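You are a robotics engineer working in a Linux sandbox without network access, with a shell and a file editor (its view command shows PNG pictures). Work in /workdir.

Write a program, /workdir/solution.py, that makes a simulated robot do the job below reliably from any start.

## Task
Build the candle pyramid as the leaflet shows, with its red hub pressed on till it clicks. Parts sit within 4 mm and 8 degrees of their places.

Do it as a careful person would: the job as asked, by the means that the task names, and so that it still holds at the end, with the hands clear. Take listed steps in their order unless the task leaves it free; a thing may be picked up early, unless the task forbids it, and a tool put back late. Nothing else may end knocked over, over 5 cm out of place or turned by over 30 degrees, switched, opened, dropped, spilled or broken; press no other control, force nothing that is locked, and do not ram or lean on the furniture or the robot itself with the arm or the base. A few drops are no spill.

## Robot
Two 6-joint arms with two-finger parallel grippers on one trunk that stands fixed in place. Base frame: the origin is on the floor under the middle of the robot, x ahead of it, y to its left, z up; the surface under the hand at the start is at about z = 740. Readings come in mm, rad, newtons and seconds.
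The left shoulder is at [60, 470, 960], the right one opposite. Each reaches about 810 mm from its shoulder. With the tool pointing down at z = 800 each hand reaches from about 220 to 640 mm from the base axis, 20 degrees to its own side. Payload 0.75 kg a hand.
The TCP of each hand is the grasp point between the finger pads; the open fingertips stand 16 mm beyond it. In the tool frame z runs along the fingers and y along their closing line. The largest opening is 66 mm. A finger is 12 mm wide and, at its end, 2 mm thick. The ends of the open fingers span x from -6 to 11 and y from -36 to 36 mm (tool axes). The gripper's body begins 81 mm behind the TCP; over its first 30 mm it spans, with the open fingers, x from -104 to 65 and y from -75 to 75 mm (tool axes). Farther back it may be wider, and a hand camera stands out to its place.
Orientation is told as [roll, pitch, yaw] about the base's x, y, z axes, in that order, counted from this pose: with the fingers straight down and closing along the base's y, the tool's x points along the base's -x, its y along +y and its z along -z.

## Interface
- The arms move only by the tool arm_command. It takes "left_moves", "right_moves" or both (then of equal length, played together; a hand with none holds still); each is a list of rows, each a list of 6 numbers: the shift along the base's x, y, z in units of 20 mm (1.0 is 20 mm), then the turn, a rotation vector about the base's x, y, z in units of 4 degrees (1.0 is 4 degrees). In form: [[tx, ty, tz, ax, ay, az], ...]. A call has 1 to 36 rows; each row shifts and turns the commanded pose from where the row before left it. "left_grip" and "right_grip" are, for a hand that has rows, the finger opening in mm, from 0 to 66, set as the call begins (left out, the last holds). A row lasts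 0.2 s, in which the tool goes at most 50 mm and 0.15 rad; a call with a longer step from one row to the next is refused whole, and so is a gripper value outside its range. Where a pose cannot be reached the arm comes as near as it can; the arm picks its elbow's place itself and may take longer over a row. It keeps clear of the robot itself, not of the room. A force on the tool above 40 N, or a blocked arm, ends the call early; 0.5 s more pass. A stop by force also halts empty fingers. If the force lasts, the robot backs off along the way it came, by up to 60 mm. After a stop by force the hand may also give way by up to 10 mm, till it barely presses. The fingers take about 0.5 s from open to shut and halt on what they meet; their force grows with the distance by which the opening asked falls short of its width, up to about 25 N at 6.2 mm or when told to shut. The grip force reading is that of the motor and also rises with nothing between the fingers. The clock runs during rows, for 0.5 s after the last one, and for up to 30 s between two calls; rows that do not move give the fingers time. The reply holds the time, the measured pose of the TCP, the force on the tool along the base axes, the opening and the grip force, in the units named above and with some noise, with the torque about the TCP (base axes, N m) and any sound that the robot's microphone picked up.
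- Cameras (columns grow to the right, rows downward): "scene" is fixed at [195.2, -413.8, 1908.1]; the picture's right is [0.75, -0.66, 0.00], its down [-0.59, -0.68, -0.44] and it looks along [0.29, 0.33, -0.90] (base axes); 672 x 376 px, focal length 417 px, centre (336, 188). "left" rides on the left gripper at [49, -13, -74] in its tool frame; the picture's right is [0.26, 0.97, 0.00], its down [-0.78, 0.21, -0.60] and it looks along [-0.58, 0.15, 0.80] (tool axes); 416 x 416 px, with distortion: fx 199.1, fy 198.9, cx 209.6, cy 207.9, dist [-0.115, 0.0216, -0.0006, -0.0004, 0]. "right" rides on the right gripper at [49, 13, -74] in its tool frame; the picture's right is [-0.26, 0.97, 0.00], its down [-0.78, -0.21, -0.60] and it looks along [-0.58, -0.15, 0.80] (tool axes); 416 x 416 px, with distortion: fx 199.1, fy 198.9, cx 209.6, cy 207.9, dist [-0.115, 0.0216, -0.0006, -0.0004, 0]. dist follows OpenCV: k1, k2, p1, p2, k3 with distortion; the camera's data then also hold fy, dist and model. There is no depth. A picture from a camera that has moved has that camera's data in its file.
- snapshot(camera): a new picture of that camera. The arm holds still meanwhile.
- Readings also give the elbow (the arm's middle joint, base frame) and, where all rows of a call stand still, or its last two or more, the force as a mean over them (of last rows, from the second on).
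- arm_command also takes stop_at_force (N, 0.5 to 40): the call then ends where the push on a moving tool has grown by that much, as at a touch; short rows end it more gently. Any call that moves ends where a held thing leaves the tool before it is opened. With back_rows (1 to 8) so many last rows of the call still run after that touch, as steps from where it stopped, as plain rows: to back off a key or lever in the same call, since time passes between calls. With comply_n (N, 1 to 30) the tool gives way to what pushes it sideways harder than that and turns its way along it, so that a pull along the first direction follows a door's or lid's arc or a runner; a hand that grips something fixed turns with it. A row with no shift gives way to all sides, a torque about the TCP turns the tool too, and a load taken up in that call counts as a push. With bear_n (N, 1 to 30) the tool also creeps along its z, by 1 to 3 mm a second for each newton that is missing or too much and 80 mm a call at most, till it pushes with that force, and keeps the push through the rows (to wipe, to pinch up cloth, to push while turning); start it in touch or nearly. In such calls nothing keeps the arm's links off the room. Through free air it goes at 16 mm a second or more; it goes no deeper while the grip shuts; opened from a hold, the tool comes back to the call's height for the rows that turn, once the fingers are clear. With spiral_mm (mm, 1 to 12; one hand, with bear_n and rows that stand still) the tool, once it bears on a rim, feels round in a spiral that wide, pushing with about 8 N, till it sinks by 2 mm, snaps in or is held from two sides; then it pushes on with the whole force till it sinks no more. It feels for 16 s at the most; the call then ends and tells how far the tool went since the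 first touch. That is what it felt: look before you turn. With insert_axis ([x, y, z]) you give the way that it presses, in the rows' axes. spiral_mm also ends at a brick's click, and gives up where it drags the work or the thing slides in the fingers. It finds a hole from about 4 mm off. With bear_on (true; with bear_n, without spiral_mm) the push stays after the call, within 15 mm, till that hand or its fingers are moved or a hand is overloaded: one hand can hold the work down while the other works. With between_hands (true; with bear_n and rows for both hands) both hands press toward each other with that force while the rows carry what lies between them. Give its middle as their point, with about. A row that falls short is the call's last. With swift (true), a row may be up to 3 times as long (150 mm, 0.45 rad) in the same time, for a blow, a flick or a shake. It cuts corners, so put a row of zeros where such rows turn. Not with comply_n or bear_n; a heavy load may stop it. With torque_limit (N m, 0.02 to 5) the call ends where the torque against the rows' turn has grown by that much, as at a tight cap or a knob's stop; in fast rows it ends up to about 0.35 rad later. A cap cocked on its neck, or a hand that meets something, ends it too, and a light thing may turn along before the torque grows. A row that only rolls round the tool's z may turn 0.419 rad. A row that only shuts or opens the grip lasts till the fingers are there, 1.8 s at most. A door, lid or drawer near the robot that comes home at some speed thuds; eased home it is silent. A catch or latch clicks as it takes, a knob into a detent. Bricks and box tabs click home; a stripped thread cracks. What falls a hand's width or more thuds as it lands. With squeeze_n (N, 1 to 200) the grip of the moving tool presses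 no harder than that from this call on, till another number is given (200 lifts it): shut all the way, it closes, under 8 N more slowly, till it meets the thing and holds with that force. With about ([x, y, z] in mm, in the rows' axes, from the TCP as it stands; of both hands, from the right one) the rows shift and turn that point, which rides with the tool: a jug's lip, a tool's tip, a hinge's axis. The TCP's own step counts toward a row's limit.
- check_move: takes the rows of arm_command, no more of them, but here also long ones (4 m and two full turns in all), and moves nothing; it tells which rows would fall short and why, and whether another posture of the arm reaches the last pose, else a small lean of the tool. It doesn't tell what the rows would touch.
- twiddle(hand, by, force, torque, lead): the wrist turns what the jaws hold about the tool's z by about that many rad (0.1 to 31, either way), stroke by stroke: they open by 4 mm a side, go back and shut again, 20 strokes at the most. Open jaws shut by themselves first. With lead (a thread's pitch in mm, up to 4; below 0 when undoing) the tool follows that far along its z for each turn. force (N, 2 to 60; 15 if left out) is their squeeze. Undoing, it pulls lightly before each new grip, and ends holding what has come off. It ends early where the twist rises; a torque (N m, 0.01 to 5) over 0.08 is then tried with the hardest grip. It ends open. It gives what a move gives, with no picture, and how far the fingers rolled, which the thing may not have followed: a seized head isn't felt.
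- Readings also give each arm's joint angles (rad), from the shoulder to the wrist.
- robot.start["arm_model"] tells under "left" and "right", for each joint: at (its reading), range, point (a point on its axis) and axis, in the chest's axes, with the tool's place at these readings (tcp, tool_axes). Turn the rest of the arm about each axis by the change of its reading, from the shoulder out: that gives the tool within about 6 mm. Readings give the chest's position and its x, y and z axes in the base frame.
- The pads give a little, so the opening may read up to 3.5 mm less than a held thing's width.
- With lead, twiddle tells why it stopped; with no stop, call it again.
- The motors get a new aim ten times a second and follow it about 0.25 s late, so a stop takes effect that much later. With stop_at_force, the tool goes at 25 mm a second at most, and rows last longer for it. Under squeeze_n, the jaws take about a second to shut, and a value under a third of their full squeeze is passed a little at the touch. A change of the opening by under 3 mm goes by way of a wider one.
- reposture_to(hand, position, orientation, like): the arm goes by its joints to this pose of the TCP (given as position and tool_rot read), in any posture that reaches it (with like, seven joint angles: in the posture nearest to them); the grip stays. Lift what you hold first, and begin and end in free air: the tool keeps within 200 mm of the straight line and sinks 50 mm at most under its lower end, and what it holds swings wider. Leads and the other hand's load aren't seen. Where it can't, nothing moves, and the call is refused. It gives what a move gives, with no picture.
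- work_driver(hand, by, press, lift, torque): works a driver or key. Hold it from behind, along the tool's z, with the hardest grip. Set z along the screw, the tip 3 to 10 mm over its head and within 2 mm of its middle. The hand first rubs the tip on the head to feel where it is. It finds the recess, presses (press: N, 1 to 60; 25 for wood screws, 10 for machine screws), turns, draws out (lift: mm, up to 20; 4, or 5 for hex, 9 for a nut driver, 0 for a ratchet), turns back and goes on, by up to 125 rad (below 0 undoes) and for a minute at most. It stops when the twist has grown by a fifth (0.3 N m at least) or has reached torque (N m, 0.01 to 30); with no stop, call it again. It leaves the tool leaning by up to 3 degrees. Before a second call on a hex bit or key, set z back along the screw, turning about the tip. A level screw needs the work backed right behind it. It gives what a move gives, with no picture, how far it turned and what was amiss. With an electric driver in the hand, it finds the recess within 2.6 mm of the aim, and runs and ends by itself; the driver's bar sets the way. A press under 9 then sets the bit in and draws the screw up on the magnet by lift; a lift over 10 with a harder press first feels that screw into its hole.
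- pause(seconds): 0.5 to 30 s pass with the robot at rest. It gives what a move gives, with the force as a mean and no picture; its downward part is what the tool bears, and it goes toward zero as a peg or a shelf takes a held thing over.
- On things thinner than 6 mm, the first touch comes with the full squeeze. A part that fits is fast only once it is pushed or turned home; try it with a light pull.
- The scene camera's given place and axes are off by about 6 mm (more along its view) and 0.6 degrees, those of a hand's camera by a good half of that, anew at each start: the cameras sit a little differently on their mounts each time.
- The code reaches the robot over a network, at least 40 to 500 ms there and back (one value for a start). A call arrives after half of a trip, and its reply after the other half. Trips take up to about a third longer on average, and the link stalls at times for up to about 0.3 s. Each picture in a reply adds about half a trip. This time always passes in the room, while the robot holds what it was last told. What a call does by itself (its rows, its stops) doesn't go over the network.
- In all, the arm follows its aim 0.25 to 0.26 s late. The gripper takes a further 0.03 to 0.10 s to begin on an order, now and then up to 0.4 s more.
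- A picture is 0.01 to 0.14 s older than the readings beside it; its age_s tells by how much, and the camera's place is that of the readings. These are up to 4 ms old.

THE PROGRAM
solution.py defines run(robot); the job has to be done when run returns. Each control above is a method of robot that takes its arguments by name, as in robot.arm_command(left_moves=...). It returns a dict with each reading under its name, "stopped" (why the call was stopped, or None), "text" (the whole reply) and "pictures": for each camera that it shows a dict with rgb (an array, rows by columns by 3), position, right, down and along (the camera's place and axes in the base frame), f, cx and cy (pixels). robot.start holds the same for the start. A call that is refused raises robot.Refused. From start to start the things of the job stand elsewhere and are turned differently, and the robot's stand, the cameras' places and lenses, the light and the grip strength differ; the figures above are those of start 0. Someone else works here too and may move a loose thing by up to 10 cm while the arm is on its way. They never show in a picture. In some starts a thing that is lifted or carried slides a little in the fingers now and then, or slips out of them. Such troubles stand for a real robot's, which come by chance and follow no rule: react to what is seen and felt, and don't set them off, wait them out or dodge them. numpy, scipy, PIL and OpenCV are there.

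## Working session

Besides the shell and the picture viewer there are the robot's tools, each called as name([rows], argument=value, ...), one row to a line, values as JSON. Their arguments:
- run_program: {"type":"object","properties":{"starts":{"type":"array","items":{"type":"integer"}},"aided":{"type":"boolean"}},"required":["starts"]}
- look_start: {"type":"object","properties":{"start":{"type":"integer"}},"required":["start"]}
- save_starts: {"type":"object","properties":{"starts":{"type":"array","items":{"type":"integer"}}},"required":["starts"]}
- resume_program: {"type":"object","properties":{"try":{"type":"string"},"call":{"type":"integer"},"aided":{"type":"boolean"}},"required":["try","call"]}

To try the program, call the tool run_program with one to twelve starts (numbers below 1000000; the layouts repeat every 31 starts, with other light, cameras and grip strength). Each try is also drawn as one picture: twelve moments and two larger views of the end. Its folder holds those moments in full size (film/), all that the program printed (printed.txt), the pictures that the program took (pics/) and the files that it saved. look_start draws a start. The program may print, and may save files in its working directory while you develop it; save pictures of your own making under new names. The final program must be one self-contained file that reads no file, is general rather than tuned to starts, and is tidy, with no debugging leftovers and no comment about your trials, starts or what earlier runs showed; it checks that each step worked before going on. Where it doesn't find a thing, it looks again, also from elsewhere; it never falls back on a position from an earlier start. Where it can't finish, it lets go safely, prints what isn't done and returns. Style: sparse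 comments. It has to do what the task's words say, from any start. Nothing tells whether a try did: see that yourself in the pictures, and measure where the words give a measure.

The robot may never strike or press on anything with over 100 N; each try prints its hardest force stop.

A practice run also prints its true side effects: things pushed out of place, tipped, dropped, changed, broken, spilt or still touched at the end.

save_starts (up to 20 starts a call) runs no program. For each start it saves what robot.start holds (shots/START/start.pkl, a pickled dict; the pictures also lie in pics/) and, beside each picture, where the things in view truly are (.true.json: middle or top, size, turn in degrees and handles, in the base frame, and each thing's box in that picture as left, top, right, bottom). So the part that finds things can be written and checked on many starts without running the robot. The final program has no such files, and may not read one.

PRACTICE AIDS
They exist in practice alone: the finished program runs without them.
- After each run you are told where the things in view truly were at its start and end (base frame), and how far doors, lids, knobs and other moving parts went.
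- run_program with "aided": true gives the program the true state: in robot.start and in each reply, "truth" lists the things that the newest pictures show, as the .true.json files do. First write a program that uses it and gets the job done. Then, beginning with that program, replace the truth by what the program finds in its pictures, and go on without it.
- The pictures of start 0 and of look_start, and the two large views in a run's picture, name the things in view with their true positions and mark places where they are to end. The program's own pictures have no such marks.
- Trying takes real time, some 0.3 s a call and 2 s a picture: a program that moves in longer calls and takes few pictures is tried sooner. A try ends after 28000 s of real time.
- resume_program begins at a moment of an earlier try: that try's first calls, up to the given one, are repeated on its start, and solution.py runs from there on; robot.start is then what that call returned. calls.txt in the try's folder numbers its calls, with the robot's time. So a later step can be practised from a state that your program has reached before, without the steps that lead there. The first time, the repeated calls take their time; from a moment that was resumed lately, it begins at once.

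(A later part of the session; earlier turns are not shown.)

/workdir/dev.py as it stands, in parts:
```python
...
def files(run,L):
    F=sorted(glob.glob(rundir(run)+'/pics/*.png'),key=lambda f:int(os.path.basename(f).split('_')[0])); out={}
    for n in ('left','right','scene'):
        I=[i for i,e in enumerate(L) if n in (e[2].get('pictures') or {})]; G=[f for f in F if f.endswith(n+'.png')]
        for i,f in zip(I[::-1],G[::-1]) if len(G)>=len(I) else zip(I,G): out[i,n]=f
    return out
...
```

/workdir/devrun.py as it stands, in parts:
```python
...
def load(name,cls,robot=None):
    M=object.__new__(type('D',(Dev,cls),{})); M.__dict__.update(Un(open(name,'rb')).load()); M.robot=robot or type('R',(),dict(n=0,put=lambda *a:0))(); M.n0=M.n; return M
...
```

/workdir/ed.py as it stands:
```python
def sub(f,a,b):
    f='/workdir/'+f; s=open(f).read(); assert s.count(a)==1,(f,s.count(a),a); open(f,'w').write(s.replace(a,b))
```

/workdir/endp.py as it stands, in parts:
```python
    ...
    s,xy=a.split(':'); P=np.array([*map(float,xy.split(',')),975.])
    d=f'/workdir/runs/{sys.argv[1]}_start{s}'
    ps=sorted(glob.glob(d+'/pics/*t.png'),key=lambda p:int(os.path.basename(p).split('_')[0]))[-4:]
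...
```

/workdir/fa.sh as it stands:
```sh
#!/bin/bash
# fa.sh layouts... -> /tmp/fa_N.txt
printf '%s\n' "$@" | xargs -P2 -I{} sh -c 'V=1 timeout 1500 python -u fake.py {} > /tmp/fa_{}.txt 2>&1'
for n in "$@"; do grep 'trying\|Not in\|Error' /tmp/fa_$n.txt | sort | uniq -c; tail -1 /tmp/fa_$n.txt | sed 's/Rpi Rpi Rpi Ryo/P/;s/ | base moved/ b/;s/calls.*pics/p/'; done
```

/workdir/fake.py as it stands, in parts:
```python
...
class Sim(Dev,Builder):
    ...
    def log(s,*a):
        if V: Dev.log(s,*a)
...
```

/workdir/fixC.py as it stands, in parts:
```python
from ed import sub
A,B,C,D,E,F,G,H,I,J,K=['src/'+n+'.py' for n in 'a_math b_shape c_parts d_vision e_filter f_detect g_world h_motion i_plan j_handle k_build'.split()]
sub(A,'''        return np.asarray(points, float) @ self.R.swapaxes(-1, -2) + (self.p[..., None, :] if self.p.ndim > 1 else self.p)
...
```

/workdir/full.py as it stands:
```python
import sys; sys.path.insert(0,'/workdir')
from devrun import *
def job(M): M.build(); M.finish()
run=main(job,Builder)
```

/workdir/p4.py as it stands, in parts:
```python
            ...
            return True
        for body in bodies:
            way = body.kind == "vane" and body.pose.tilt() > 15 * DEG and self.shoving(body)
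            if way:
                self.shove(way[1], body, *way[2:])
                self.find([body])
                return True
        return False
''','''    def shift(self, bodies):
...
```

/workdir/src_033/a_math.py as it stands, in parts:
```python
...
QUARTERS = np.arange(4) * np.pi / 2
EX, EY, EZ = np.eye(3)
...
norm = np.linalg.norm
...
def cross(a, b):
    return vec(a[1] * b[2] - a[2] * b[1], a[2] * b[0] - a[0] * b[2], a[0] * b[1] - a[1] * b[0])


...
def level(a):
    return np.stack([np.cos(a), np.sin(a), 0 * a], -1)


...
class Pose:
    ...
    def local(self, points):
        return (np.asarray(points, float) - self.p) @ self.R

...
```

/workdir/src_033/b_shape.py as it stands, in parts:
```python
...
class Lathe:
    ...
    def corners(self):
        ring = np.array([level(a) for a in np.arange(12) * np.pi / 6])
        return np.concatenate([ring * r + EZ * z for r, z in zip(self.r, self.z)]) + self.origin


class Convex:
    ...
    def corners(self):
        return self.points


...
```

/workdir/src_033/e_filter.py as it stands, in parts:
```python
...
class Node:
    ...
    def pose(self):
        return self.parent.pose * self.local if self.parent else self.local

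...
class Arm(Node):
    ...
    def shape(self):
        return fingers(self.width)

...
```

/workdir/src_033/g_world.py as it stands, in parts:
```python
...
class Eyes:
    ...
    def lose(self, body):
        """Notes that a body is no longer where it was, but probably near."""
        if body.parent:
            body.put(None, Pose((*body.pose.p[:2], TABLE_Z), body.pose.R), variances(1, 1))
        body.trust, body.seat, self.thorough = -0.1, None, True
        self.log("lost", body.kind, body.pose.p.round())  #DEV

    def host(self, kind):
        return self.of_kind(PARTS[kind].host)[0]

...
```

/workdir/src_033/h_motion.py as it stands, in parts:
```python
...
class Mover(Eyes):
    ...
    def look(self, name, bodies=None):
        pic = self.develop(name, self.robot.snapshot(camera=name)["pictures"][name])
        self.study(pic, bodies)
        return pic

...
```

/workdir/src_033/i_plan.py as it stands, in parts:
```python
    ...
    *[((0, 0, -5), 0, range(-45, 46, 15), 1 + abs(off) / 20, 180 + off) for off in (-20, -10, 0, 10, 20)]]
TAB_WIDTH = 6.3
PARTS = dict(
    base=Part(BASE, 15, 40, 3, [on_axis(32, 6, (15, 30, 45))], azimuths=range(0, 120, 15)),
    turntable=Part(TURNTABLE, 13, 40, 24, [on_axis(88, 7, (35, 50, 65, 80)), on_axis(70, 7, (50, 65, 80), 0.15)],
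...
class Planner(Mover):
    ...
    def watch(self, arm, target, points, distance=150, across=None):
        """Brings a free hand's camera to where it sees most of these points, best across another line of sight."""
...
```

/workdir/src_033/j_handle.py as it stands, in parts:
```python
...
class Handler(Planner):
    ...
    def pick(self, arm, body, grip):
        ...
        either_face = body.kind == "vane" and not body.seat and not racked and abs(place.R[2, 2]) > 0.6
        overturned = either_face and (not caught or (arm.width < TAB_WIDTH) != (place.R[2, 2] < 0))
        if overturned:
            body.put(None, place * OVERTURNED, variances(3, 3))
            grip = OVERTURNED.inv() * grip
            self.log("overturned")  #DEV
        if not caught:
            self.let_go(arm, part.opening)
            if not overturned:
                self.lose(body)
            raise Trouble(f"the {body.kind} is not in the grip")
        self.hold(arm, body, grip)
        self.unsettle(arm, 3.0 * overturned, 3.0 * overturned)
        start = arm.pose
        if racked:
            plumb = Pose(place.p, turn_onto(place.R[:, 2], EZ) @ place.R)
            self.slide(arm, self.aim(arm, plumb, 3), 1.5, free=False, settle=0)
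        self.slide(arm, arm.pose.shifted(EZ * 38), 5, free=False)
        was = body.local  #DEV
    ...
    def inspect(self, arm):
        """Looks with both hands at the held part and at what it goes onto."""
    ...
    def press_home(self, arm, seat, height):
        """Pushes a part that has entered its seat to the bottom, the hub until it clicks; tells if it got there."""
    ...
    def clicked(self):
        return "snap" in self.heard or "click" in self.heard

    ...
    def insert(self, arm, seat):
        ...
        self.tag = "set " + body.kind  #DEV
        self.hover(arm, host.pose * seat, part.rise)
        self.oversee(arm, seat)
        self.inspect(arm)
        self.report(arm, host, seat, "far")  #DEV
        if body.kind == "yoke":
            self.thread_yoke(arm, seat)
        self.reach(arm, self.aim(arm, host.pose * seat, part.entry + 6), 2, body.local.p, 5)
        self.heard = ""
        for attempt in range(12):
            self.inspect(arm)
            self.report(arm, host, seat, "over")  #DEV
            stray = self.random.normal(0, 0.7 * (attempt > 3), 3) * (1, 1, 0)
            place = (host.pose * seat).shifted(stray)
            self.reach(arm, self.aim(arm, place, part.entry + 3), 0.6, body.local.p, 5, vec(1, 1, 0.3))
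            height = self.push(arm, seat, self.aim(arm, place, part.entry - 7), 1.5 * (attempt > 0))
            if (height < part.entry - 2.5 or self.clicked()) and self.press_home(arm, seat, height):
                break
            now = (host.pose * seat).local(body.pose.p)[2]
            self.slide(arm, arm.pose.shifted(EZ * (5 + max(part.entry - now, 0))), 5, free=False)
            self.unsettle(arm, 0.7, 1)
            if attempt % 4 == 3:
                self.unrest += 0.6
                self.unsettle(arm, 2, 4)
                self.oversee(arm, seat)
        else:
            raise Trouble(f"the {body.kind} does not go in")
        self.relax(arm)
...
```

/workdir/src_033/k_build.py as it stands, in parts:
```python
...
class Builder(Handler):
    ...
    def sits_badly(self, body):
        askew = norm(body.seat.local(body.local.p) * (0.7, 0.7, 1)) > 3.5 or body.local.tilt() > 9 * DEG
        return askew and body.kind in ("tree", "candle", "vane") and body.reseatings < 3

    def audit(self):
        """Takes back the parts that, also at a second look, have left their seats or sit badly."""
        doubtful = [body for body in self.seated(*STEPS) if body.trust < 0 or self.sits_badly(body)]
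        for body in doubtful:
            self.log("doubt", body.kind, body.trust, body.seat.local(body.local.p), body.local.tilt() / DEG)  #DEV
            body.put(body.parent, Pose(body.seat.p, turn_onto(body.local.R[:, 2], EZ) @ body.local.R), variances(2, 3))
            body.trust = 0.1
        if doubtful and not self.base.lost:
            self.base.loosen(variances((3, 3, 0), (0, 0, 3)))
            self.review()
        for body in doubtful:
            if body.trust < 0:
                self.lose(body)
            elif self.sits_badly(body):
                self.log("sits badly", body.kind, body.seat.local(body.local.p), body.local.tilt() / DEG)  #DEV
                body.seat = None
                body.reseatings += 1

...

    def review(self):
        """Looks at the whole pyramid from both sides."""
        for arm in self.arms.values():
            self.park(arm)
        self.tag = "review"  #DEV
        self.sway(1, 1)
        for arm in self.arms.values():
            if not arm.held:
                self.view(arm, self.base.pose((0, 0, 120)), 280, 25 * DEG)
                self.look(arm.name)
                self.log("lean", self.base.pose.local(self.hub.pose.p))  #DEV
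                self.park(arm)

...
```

View /workdir/v/b.png

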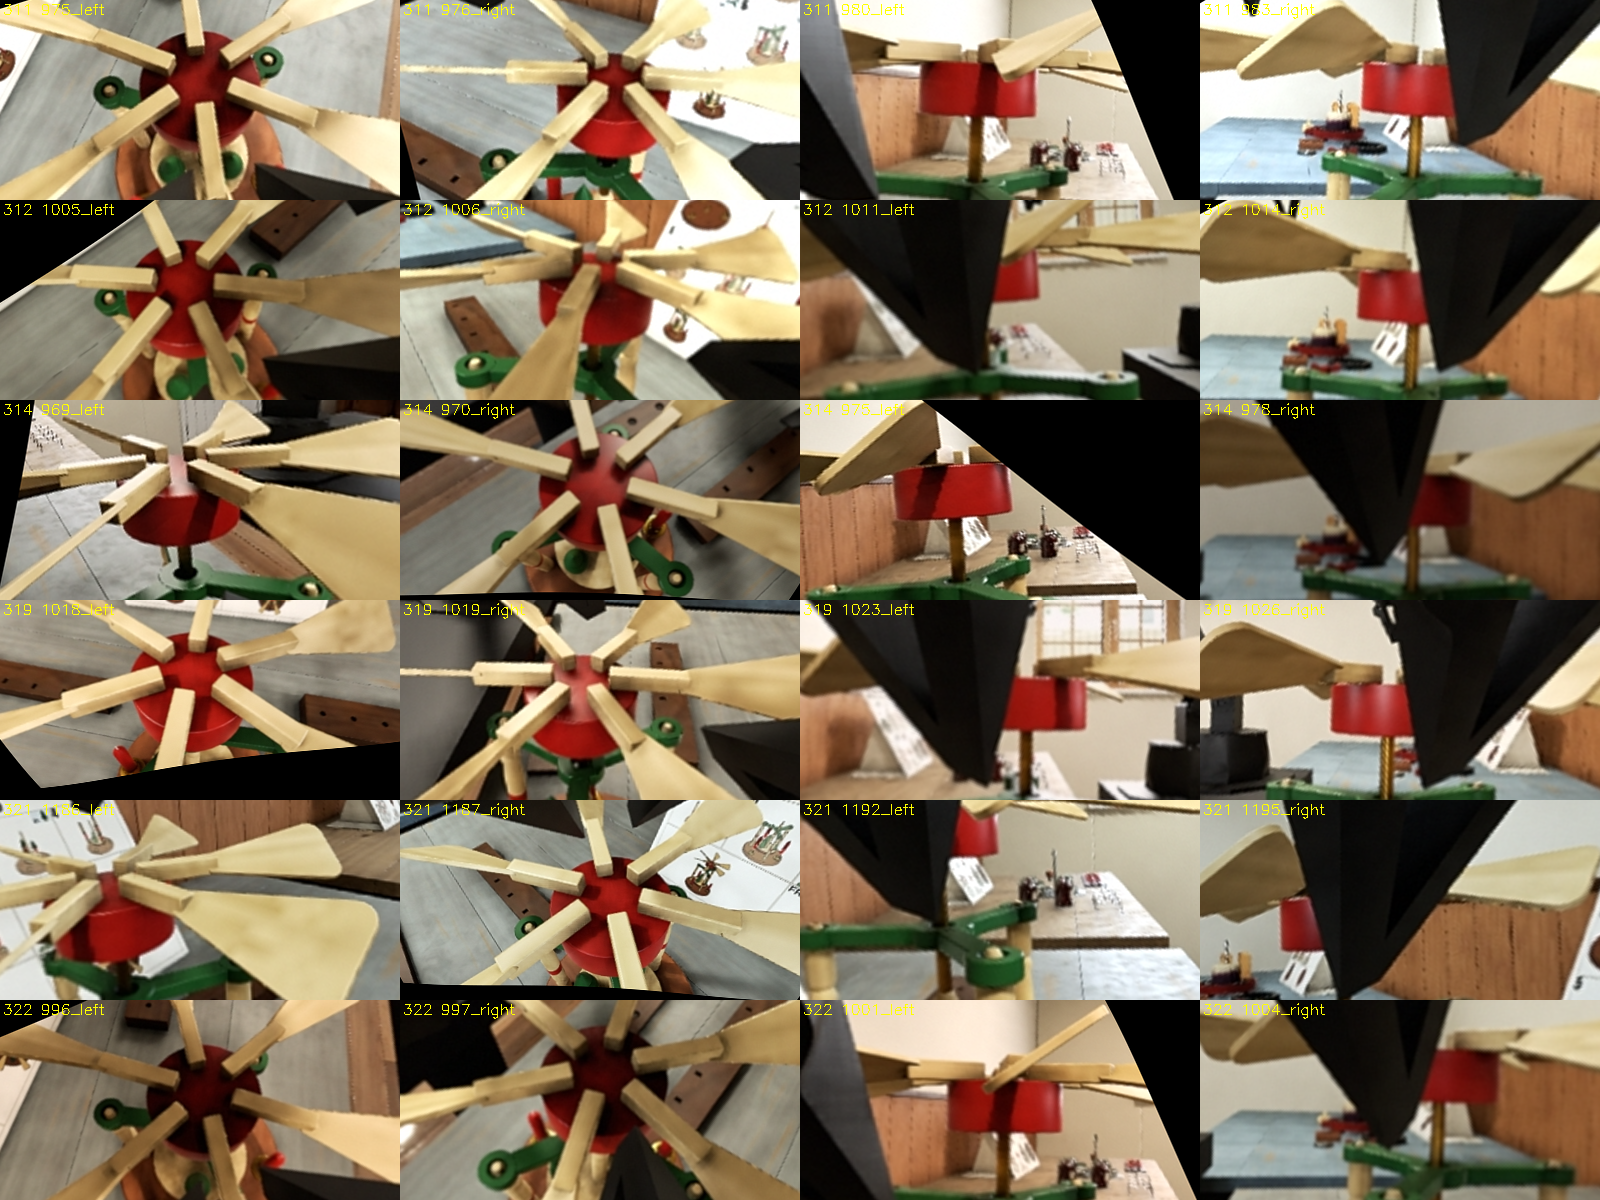

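View /workdir/v/a.png

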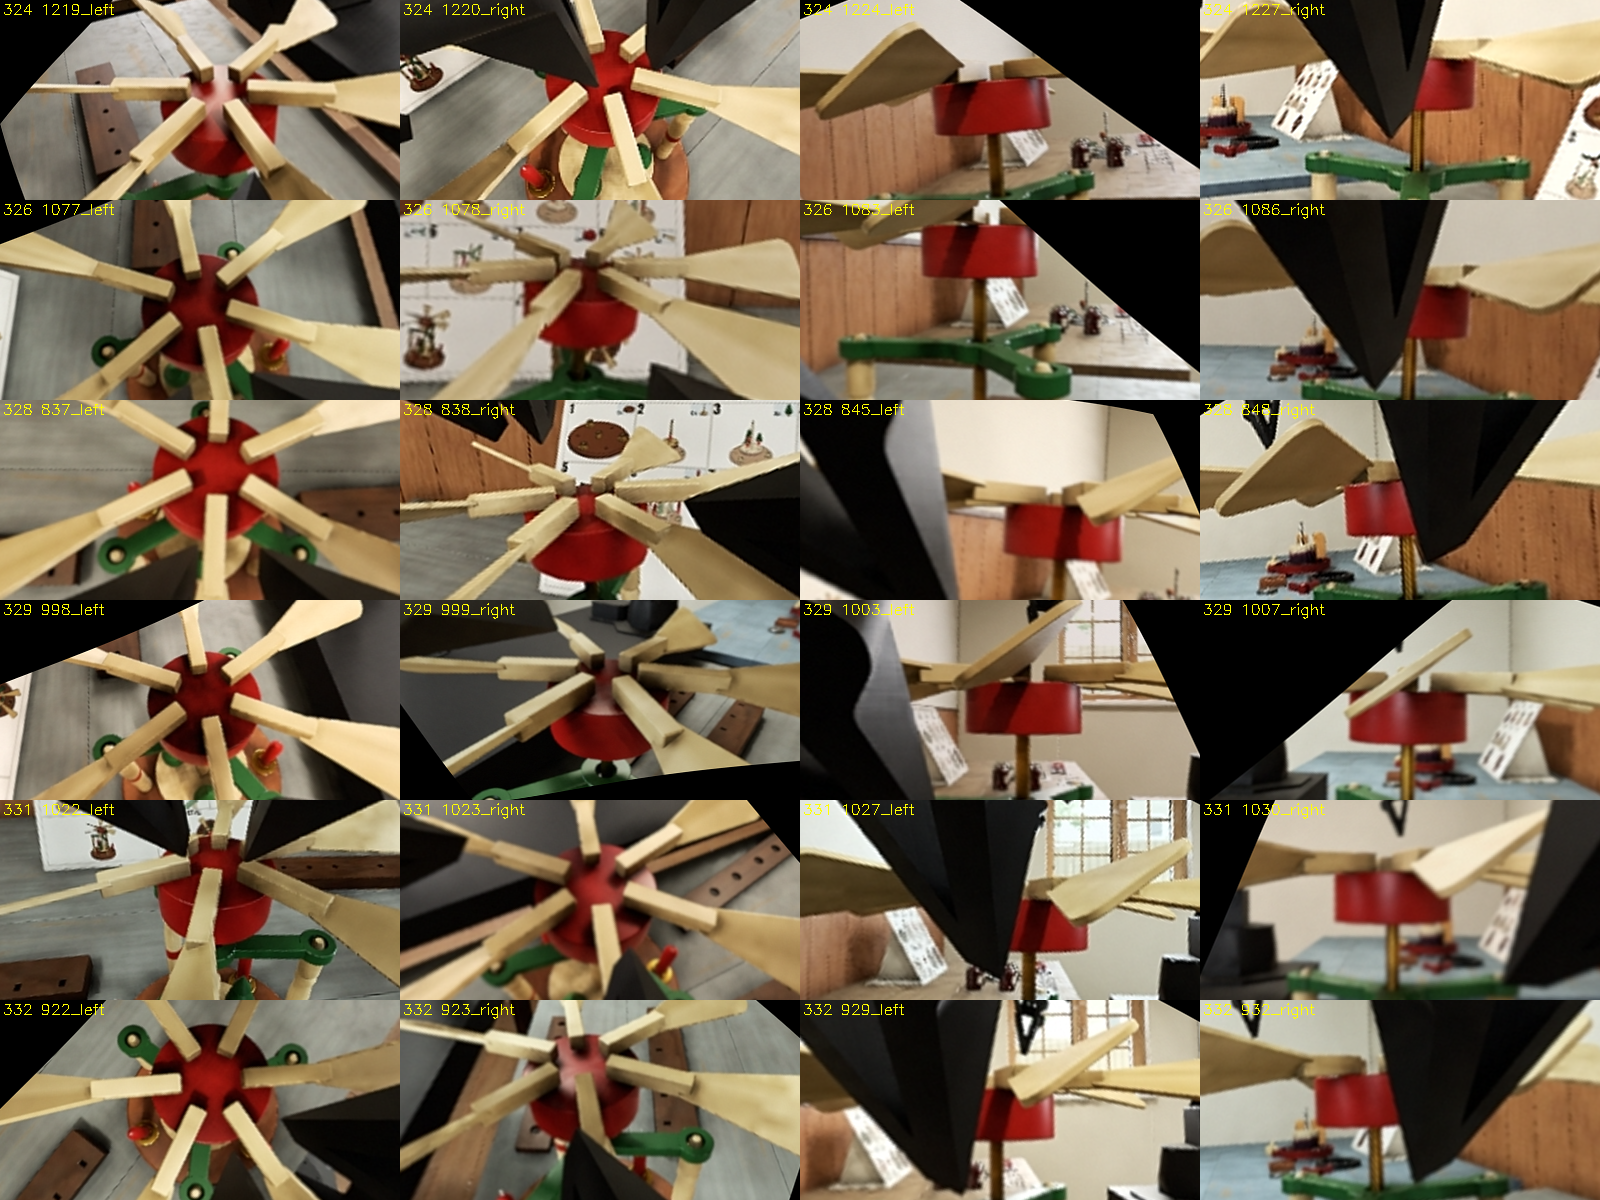

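```bash
cd /workdir && cat runs/033_start324/printed.txt; cat > mont.py <<'EOF'
"mont.py run first last [step size cols]"
import sys,glob,cv2,numpy as np,os
d=glob.glob(f'/workdir/runs/{sys.argv[1]}')[0]; a,b=int(sys.argv[2]),int(sys.argv[3]); step,size,cols=[int(x) for x in sys.argv[4:]]+[1,200,8][len(sys.argv)-4:]
ps=[p for p in sorted(glob.glob(d+'/pics/*.png'),key=lambda p:int(os.path.basename(p).split('_')[0])) if a<=int(os.path.basename(p).split('_')[0])<=b][::step]
ims=[]
for p in ps:
    im=cv2.resize(cv2.imread(p),(size,size),interpolation=cv2.INTER_AREA); cv2.putText(im,os.path.basename(p)[:-4][:6],(2,12),0,.45,(0,255,255),1); ims.append(im)
while len(ims)%cols: ims.append(ims[0]*0)
cv2.imwrite('/workdir/v/a.png',np.vstack([np.hstack(ims[i:i+cols]) for i in range(0,len(ims),cols)])); print(len(ps))
EOF
ls runs/033_start324/pics | grep scene.png | sort -n | tr '\n' ' '; python mont.py 033_start324 700 1150 3 160 10
```

```text
vane: the vane does not go in; trying again
vane: the arm was stopped; trying again
vane: the vane is not in the grip; trying again
vane: the vane is not in the grip; trying again
vane: the vane is not in the grip; trying again
vane: the vane is not in the grip; trying again
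vane: the vane is not in the grip; trying again
vane: the vane is not where it was; trying again
The pyramid is built.
000_scene.png 007_scene.png 849_scene.png 53
```

View /workdir/v/a.png

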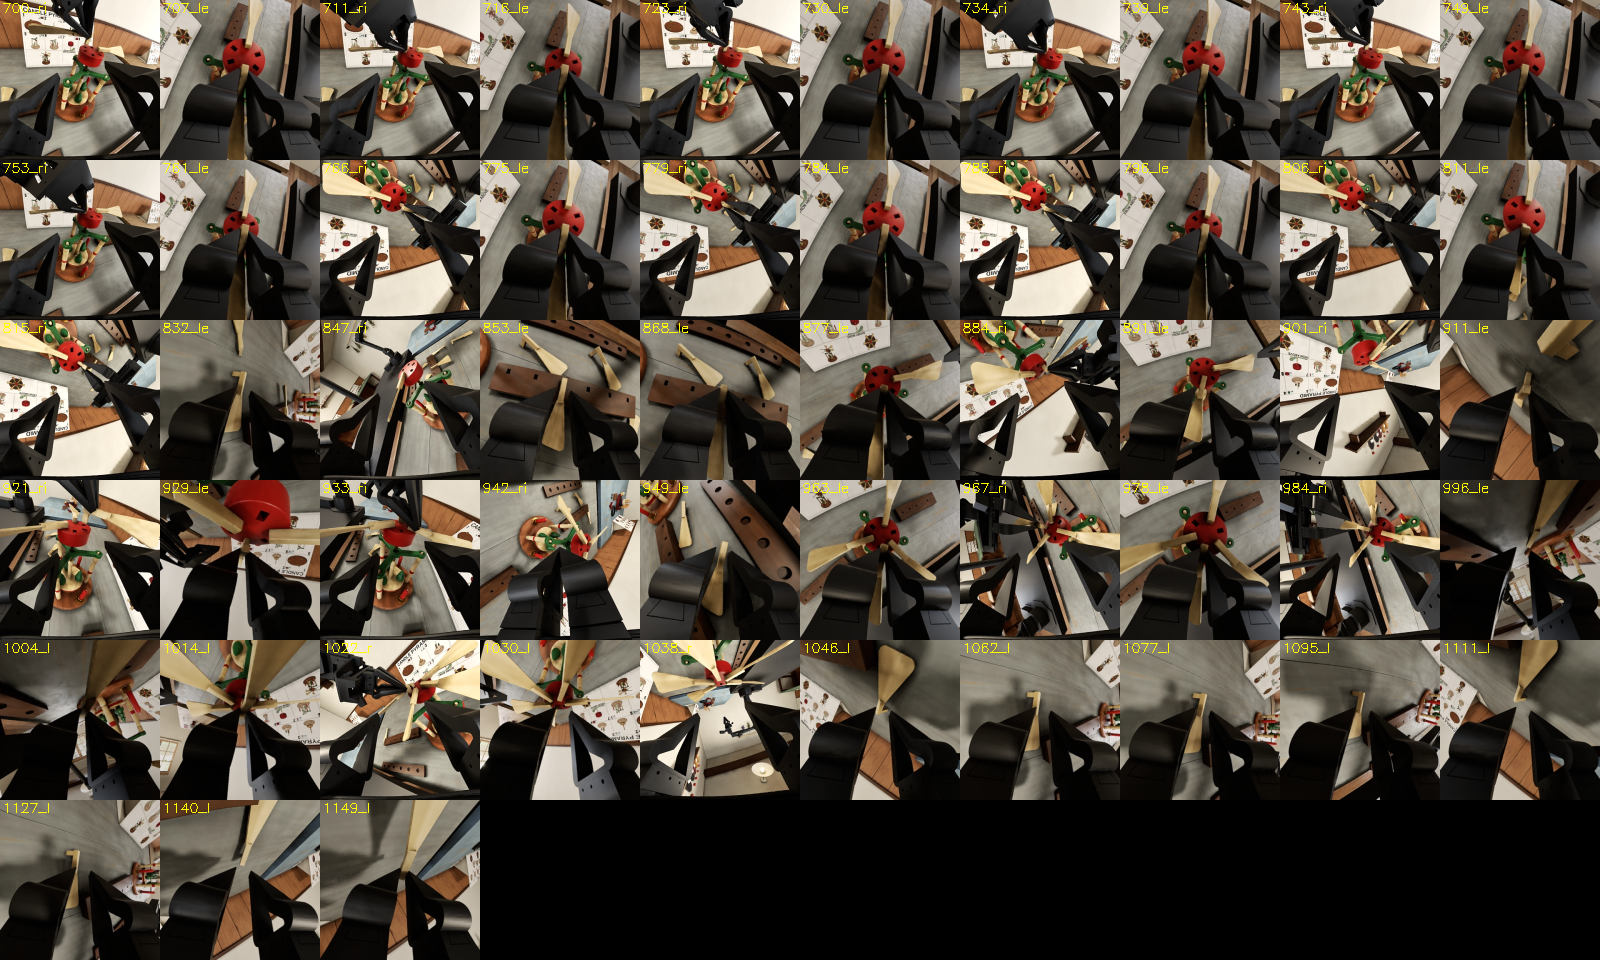

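```bash
cd /workdir && python mont.py 033_start324 1040 1165 1 266 6 && cp v/a.png v/b.png && python - <<'EOF'
import glob,cv2,numpy as np,os,json
d='/workdir/runs/033_start324'; P=np.array([417,-74,985.])
ps=[p for p in sorted(glob.glob(d+'/pics/*right.png'),key=lambda p:int(os.path.basename(p).split('_')[0])) if 680<=int(os.path.basename(p).split('_')[0])<=820]
ims=[]
for p in ps:
    j=json.load(open(p[:-3]+'json')); C=np.array(j['position']); R=np.array([j['right'],j['down'],j['along']])
    z=P-C; D=np.linalg.norm(z); z/=D; x=np.cross(z,[0,0,1]); x/=np.linalg.norm(x); y=np.cross(z,x)
    u,v=np.meshgrid(np.arange(266)-133,np.arange(200)-100); ray=(z*D+u[...,None]*x*0.6+v[...,None]*y*0.6)@R.T
    f=ray[...,:2]/np.maximum(ray[...,2:],1); r2=(f**2).sum(-1,keepdims=True); k=j['dist']; f=f*(1+k[0]*r2+k[1]*r2*r2)*j['f']+[j['cx'],j['cy']]
    im=cv2.remap(cv2.imread(p),f.astype(np.float32),None,cv2.INTER_CUBIC); cv2.putText(im,os.path.basename(p)[:-4],(2,14),0,.5,(0,255,255),1); ims.append(im)
while len(ims)%6: ims.append(ims[0]*0)
cv2.imwrite('/workdir/v/a.png',np.vstack([np.hstack(ims[i:i+6]) for i in range(0,len(ims),6)]))
EOF
```

```text
28
```

View /workdir/v/a.png

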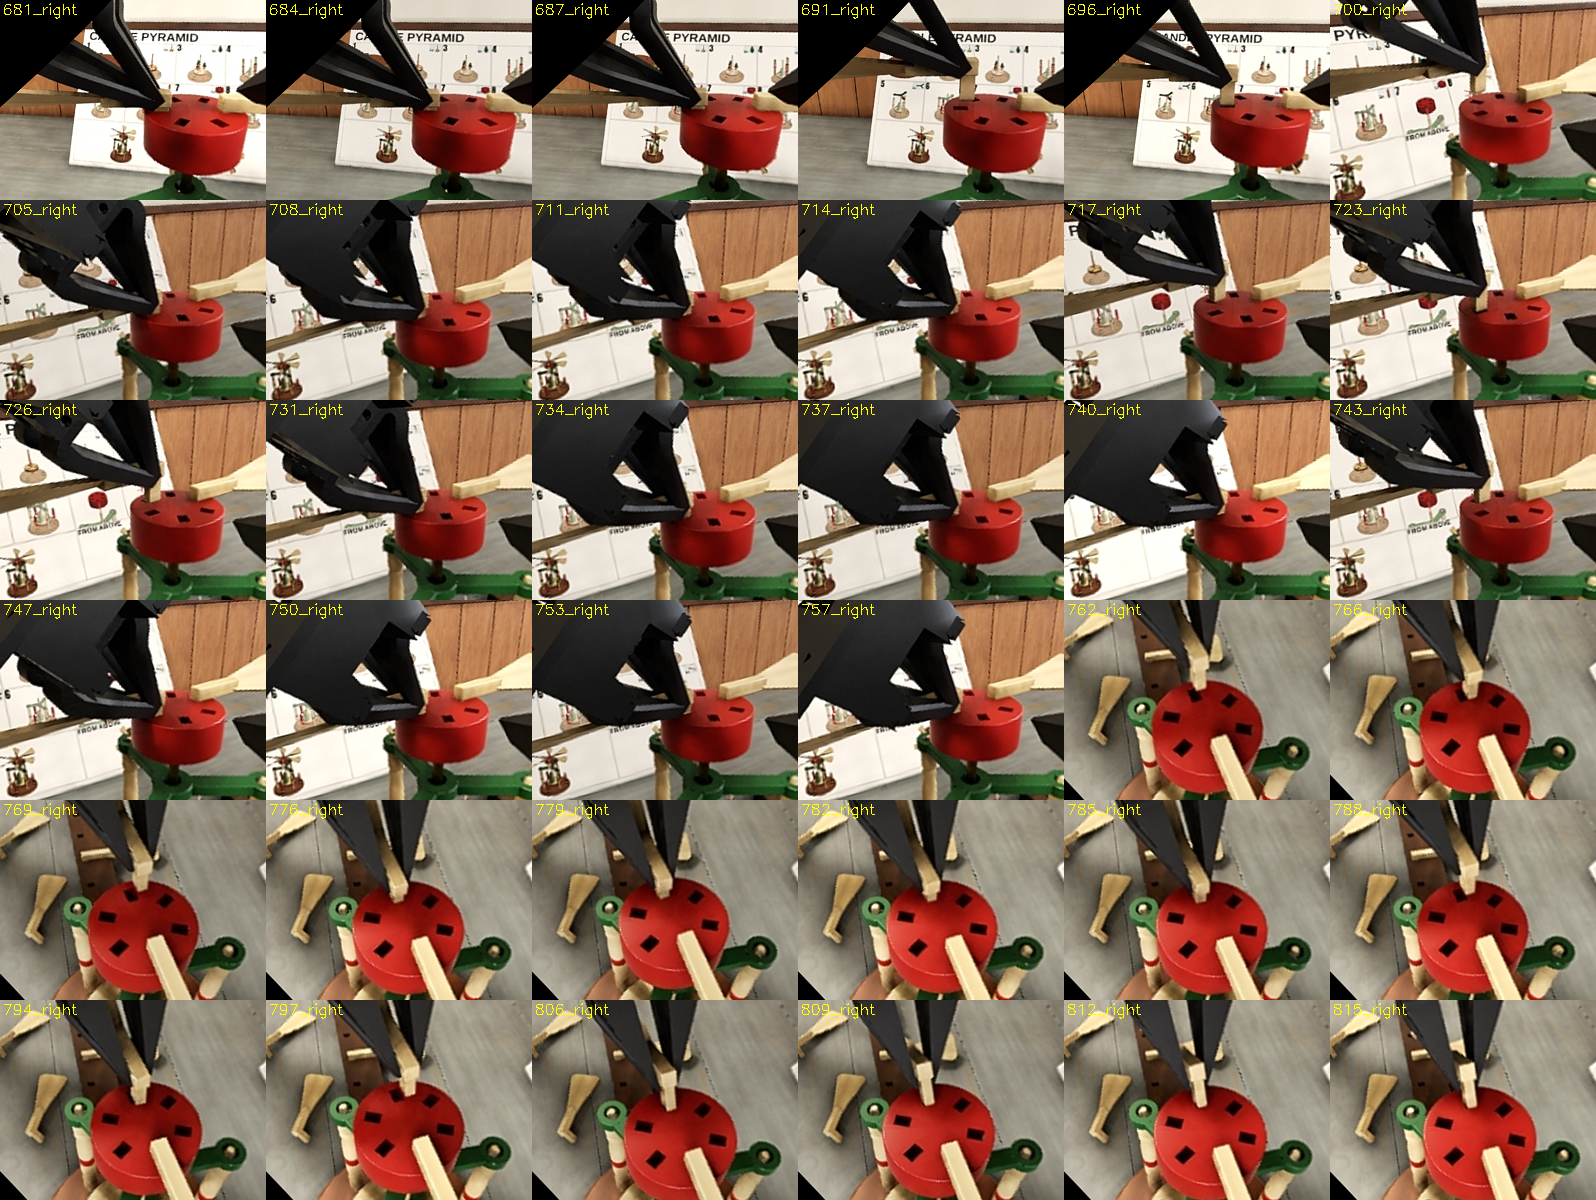

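View /workdir/v/b.png

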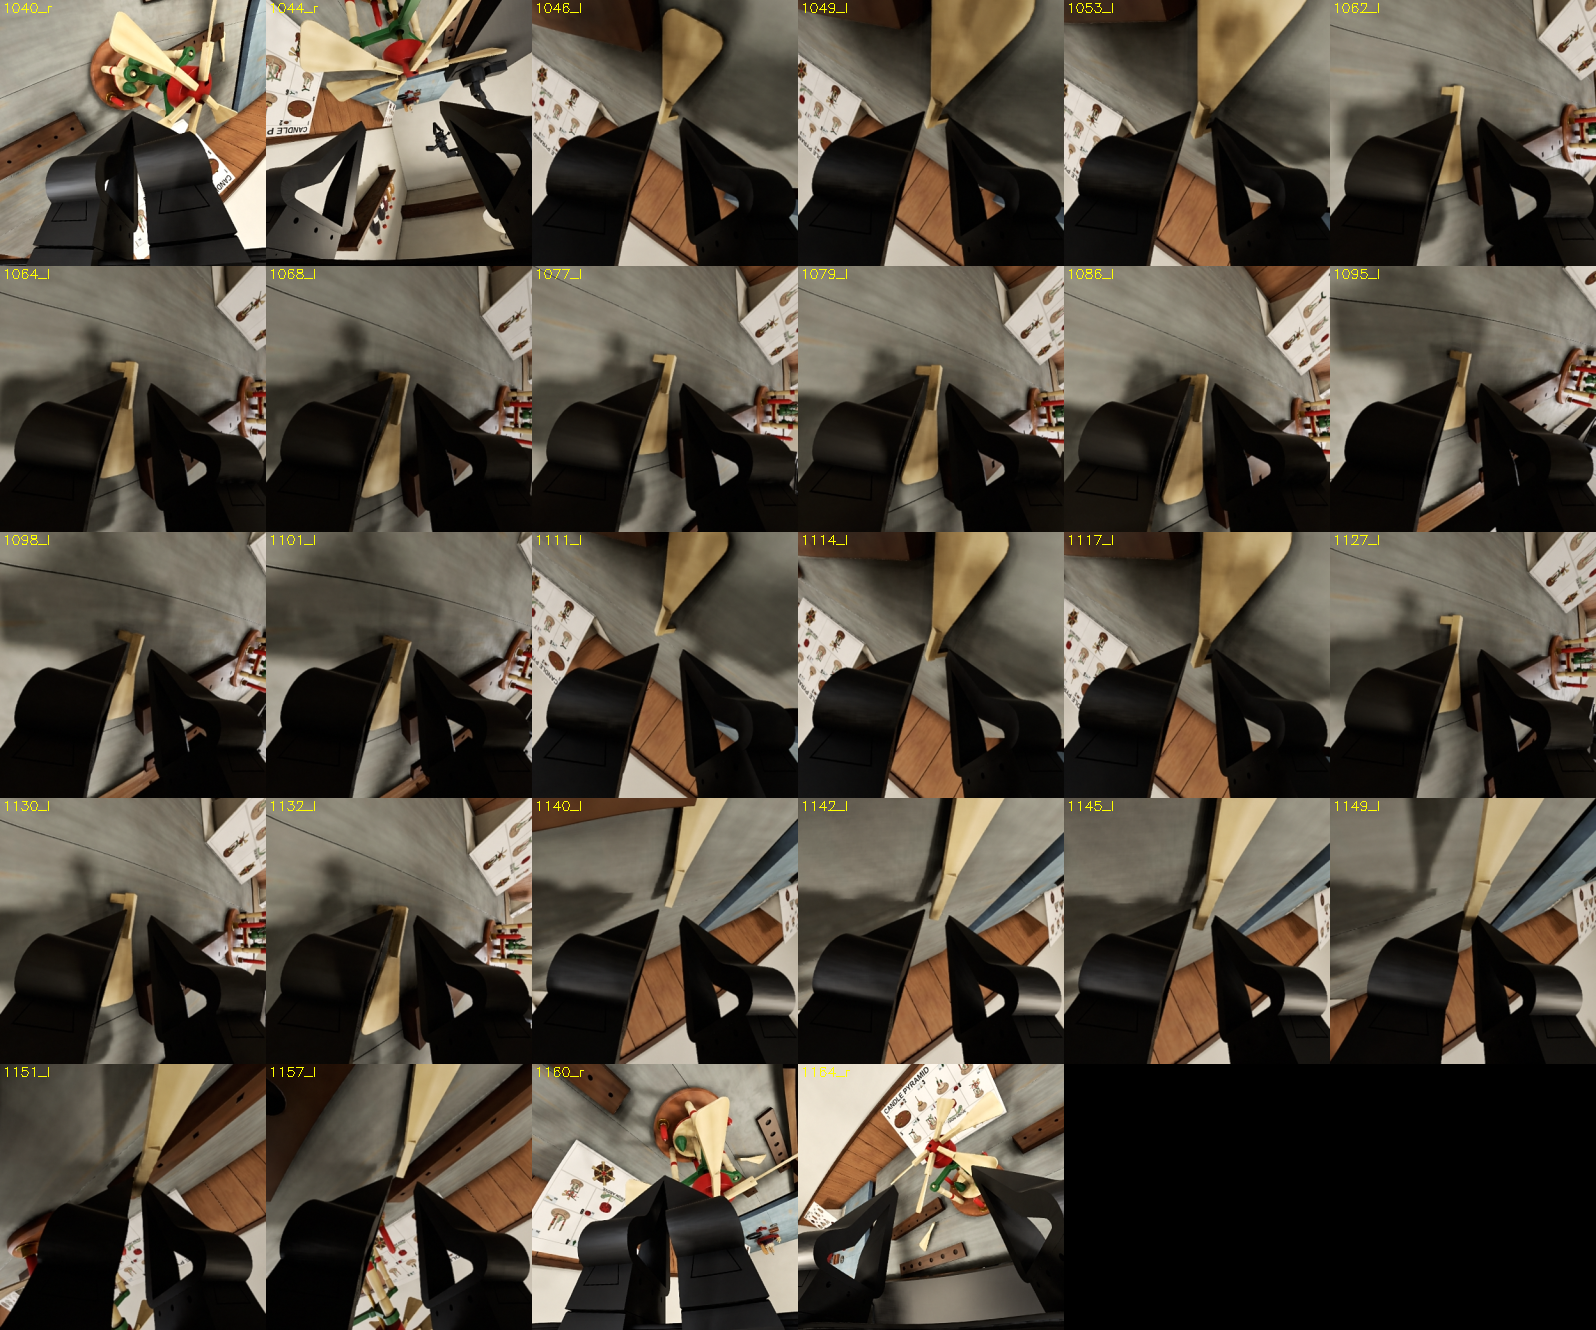

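```bash
cd /workdir && python mont.py 033_start324 814 852 1 300 5; sed -n 770,812p runs/033_start324/calls.txt | tr '\n' ';'; python - <<'EOF'
import json,glob,os,numpy as np
for p in sorted(glob.glob('/workdir/runs/033_start324/pics/8[1-4]?_left.json')):
    j=json.load(open(p)); print(os.path.basename(p),np.round(j['position']),np.round(j['along'],2), [k for k in j if k not in('position','along','right','down','f','cx','cy','dist','fy')])
EOF
```

```text
10
770 1599.7 s snapshot;771 1603.2 s arm_command;772 1603.7 s snapshot;773 1605.7 s arm_command;774 1606.2 s snapshot;775 1607.9 s arm_command;776 1609.4 s arm_command;777 1610.6 s arm_command;778 1611.8 s arm_command;779 1614.1 s arm_command;780 1615.3 s arm_command;781 1624.2 s arm_command;782 1628.9 s arm_command;783 1629.4 s snapshot;784 1638.5 s arm_command;785 1639.9 s arm_command;786 1646.2 s arm_command;787 1646.7 s snapshot;788 1654.5 s arm_command;789 1655.0 s snapshot;790 1665.6 s arm_command;791 1666.0 s snapshot;792 1672.6 s arm_command;793 1673.1 s snapshot;794 1674.9 s arm_command;795 1676.3 s arm_command;796 1676.7 s snapshot;797 1678.3 s arm_command;798 1679.7 s arm_command;799 1681.1 s arm_command;800 1682.5 s arm_command;801 1683.0 s snapshot;802 1684.7 s arm_command;803 1686.1 s arm_command;804 1688.0 s arm_command;805 1689.2 s arm_command;806 1691.5 s arm_command;807 1694.3 s arm_command;808 1694.8 s snapshot;809 1703.5 s arm_command;810 1706.9 s arm_command;811 1711.0 s arm_command;812 1711.5 s snapshot;811_left.json [ 431.  -41. 1076.] [-0.2  -0.16 -0.97] ['model', 'age_s']
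814_left.json [ 434.  -40. 1076.] [-0.21 -0.19 -0.96] ['model', 'age_s']
823_left.json [471. 410. 870.] [ 0.04 -0.58 -0.81] ['model', 'age_s']
830_left.json [442. 413. 871.] [ 0.04 -0.46 -0.89] ['model', 'age_s']
832_left.json [432. 447. 865.] [ 0.04 -0.68 -0.74] ['model', 'age_s']
834_left.json [439. 425. 840.] [ 0.14 -0.64 -0.75] ['model', 'age_s']
```

View /workdir/v/a.png

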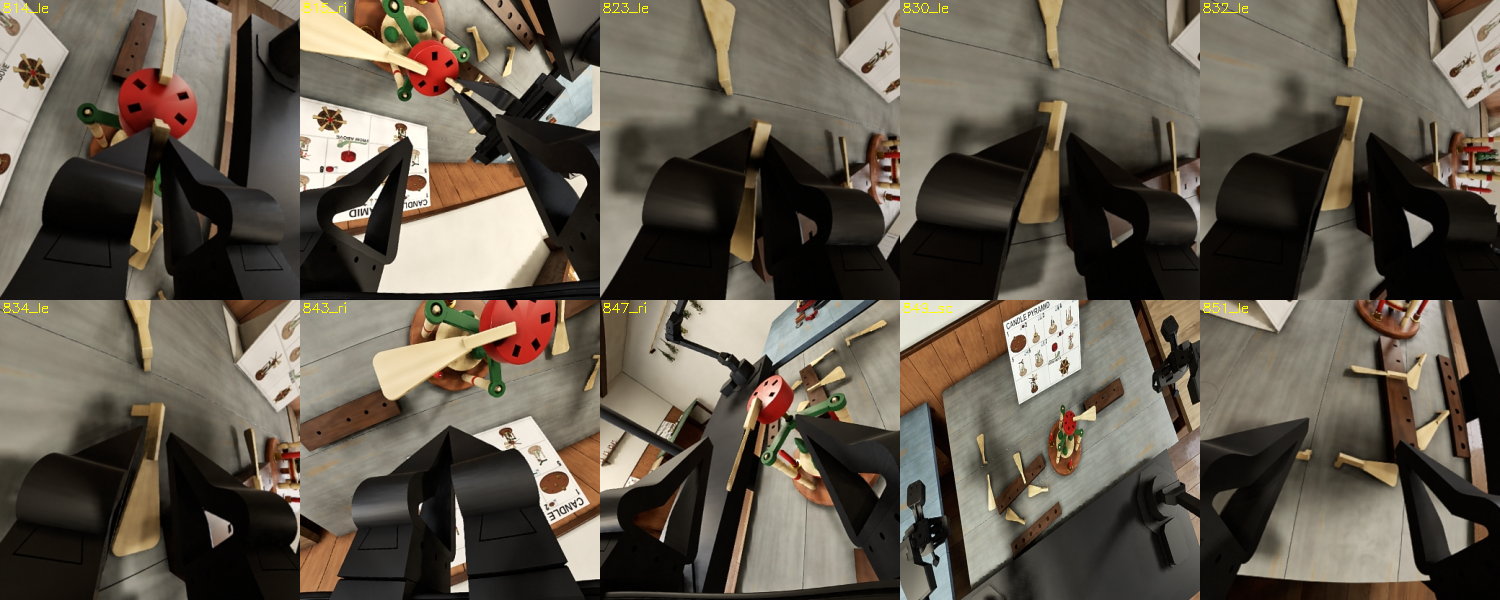

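```bash
cd /workdir && cat > fixD.py <<'EOF'
from ed import sub
I,J,K=['src/'+n+'.py' for n in 'i_plan j_handle k_build'.split()]
sub(J,'''            if not overturned:
                self.lose(body)
''','''            if not overturned or self.setbacks % 2:
                self.lose(body)
''')
sub(J,'''        self.heard = ""
        for attempt in range(12):
''','''        self.heard, stuck = "", 0
        for attempt in range(12):
''')
sub(J,'''            if (height < part.entry - 2.5 or self.clicked()) and self.press_home(arm, seat, height):
                break
            now = (host.pose * seat).local(body.pose.p)[2]
''','''            entered = height < part.entry - 2.5 or self.clicked()
            if entered and self.press_home(arm, seat, height):
                break
            now = (host.pose * seat).local(body.pose.p)[2]
            # Fingers that hold a part too low keep it from going home; it is let go and checked.
            stuck += entered and body.kind in RESEATED and now < 0.4 * part.entry
            if stuck > 1:
                break
''')
sub(I,'''TAB_WIDTH = 6.3
''','''TAB_WIDTH = 6.3
RESEATED = ("tree", "candle", "vane")
''')
sub(K,'''body.kind in ("tree", "candle", "vane") and body.reseatings''','''body.kind in RESEATED and body.reseatings''')
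sub(K,'''            self.review()
        for body in doubtful:
''','''            self.review(doubtful[:2])
        for body in doubtful:
''')
sub(K,'''    def review(self):
        """Looks at the whole pyramid from both sides."""
''','''    def review(self, bodies):
        """Looks from both sides at the whole pyramid, and closely at these parts of it."""
''')
sub(K,'''                self.log("lean", self.base.pose.local(self.hub.pose.p))  #DEV
''','''                for body in bodies:
                    top = body.pose((0, 0, body.shape.corners[:, 2].max() if body is self.hub else 10))
                    with contextlib.suppress(Trouble):
                        self.watch(arm, top, top + 18 * level(QUARTERS) + 3 * EZ, 170)
                        self.look(arm.name)
                self.log("lean", self.base.pose.local(self.hub.pose.p))  #DEV
''')
sub(K,'''            self.review()
            self.reviewed''','''            self.review([self.hub])
            self.reviewed''')
EOF
python fixD.py && grep -n "review(" *.py | grep -v "^fix\|final\|solution" ; ./fa.sh 23 24 25 26 27 29 30 14
```

```text
p1.py:289:                    self.review()
p1.py:292:                    self.review()
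p1.py:300:sub(K,'''    def review(self):''','''    def lean(self):
p1.py:303:    def review(self):''')
p2.py:38:            self.review()
p2.py:71:            self.review()
      1 IndexError: list index out of range
IndexError: list index out of range
      1 IndexError: list index out of range
IndexError: list index out of range
      1 IndexError: list index out of range
IndexError: list index out of range
      1 IndexError: list index out of range
IndexError: list index out of range
      1 IndexError: list index out of range
IndexError: list index out of range
      1 IndexError: list index out of range
IndexError: list index out of range
      1 IndexError: list index out of range
IndexError: list index out of range
      1 IndexError: list index out of range
IndexError: list index out of range
```

```bash
cd /workdir && tail -12 /tmp/fa_23.txt; grep -n "glob\|sys.argv\|runs/" fake.py | head
```

```text
Traceback (most recent call last):
  File "/workdir/fake.py", line 2, in <module>
    from devrun import *
  File "/workdir/devrun.py", line 1, in <module>
    from dev import *
  File "/workdir/dev.py", line 4, in <module>
    from mont import mont
  File "/workdir/mont.py", line 3, in <module>
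    d=glob.glob(f'/workdir/runs/{sys.argv[1]}')[0]; a,b=int(sys.argv[2]),int(sys.argv[3]); step,size,cols=[int(x) for x in sys.argv[4:]]+[1,200,8][len(sys.argv)-4:]
      ~~~~~~~~~~~~~~~~~~~~~~~~~~~~~~~~~~~~~~~~~^^^
IndexError: list index out of range
61:    for n in sys.argv[1:]:
```

```bash
cd /workdir && mv mont.py pm.py; ls -la __pycache__/mont*; grep -n "mont(" *.py | cut -c1-170 | head -8
```

```text
-rw-r--r-- 1 agent agent 2181 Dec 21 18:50 __pycache__/mont.cpython-313.pyc
an3.py:10:mont(I,'v/a.png',4,1.2)
lay2.py:21:mont(ims,'v/a.png',4,0.75)
t1.py:11:mont(I[-6:],'v/a.png',3)
t2.py:15:mont([draw(p,p.outs,1.5) for p in (G[0][0][3],G[0][0][45],G[1][0][10],G[1][0][50],G[2][0][10],G[2][0][50])],'v/a.png',3)
```

```bash
cd /workdir && cp __pycache__/mont.cpython-313.pyc mont.pyc && python -c "
import mont,inspect;print(inspect.signature(mont.mont))" && ./fa.sh 23 24 25 26 27 29 30 14
```

```text
(files, out, cols, scale=1.0, crop=None)
23 Lva* down Rtu Ltr Ltr Rtr P Lca Rca Lca Lca Rhu Lva Lva Lva Lva T40 Lva T60 Lva b 0 p 282 t 979 cpu 51
24 Lba down Rtu Ltr Ltr Ltr Rva down P Lca Rca Lca Lca Rhu Lva Lva Lva Lva Rva T-60 Lva b 25 p 286 t 1006 cpu 47
25 Rba down Lva* down Lva down Rtu Ltr Ltr Rtr P Lca Rca Lca Lca Rhu Rva T40 Lva T60 Lva T80 Lva T60 Lva T60 Lva b 53 p 300 t 1122 cpu 72
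26 Lva* down Rtu Rtr Ltr Ltr P Lca Rca Lca Lca Rhu Lva Lva Lva T20 Lva T80 Lva Lva b 0 p 282 t 957 cpu 47
27 Lva* down Rva* down Rba down Rtu Rtr Ltr T-20 Ltr P Lca Rca Lca Lca Rhu Lva Lva Lva T40 Lva Rva T-80 Lva b 111 p 297 t 1091 cpu 86
29 Rba down SHOVEl Lva* down Rtu Ltr Ltr Rtr P Lca Rca Lca Lca Rhu Lva Lva T-40 Lva Lva Lva down T-40 Lva Lva* down T140 T20 Lva b 121 p 306 t 1134 cpu 74
30 Lva* down Lva* down Rtu Ltr Ltr Ltr P Lca Rca Lca Lca Rhu Lva Lva Lva Lva T40 Lva Lva b 0 p 286 t 969 cpu 58
14 Rva down Lva* down Rtu Rtr Ltr Ltr P Rca Lca Lca Rhu Rva T-20 Lva T80 Lva T60 Lva T80 Lva Lva down Rva b 0 p 284 t 1039 cpu 65
```

```bash
cd /workdir && cp -r src src_034 && cp full.py solution.py
```

```text
(no output)
```

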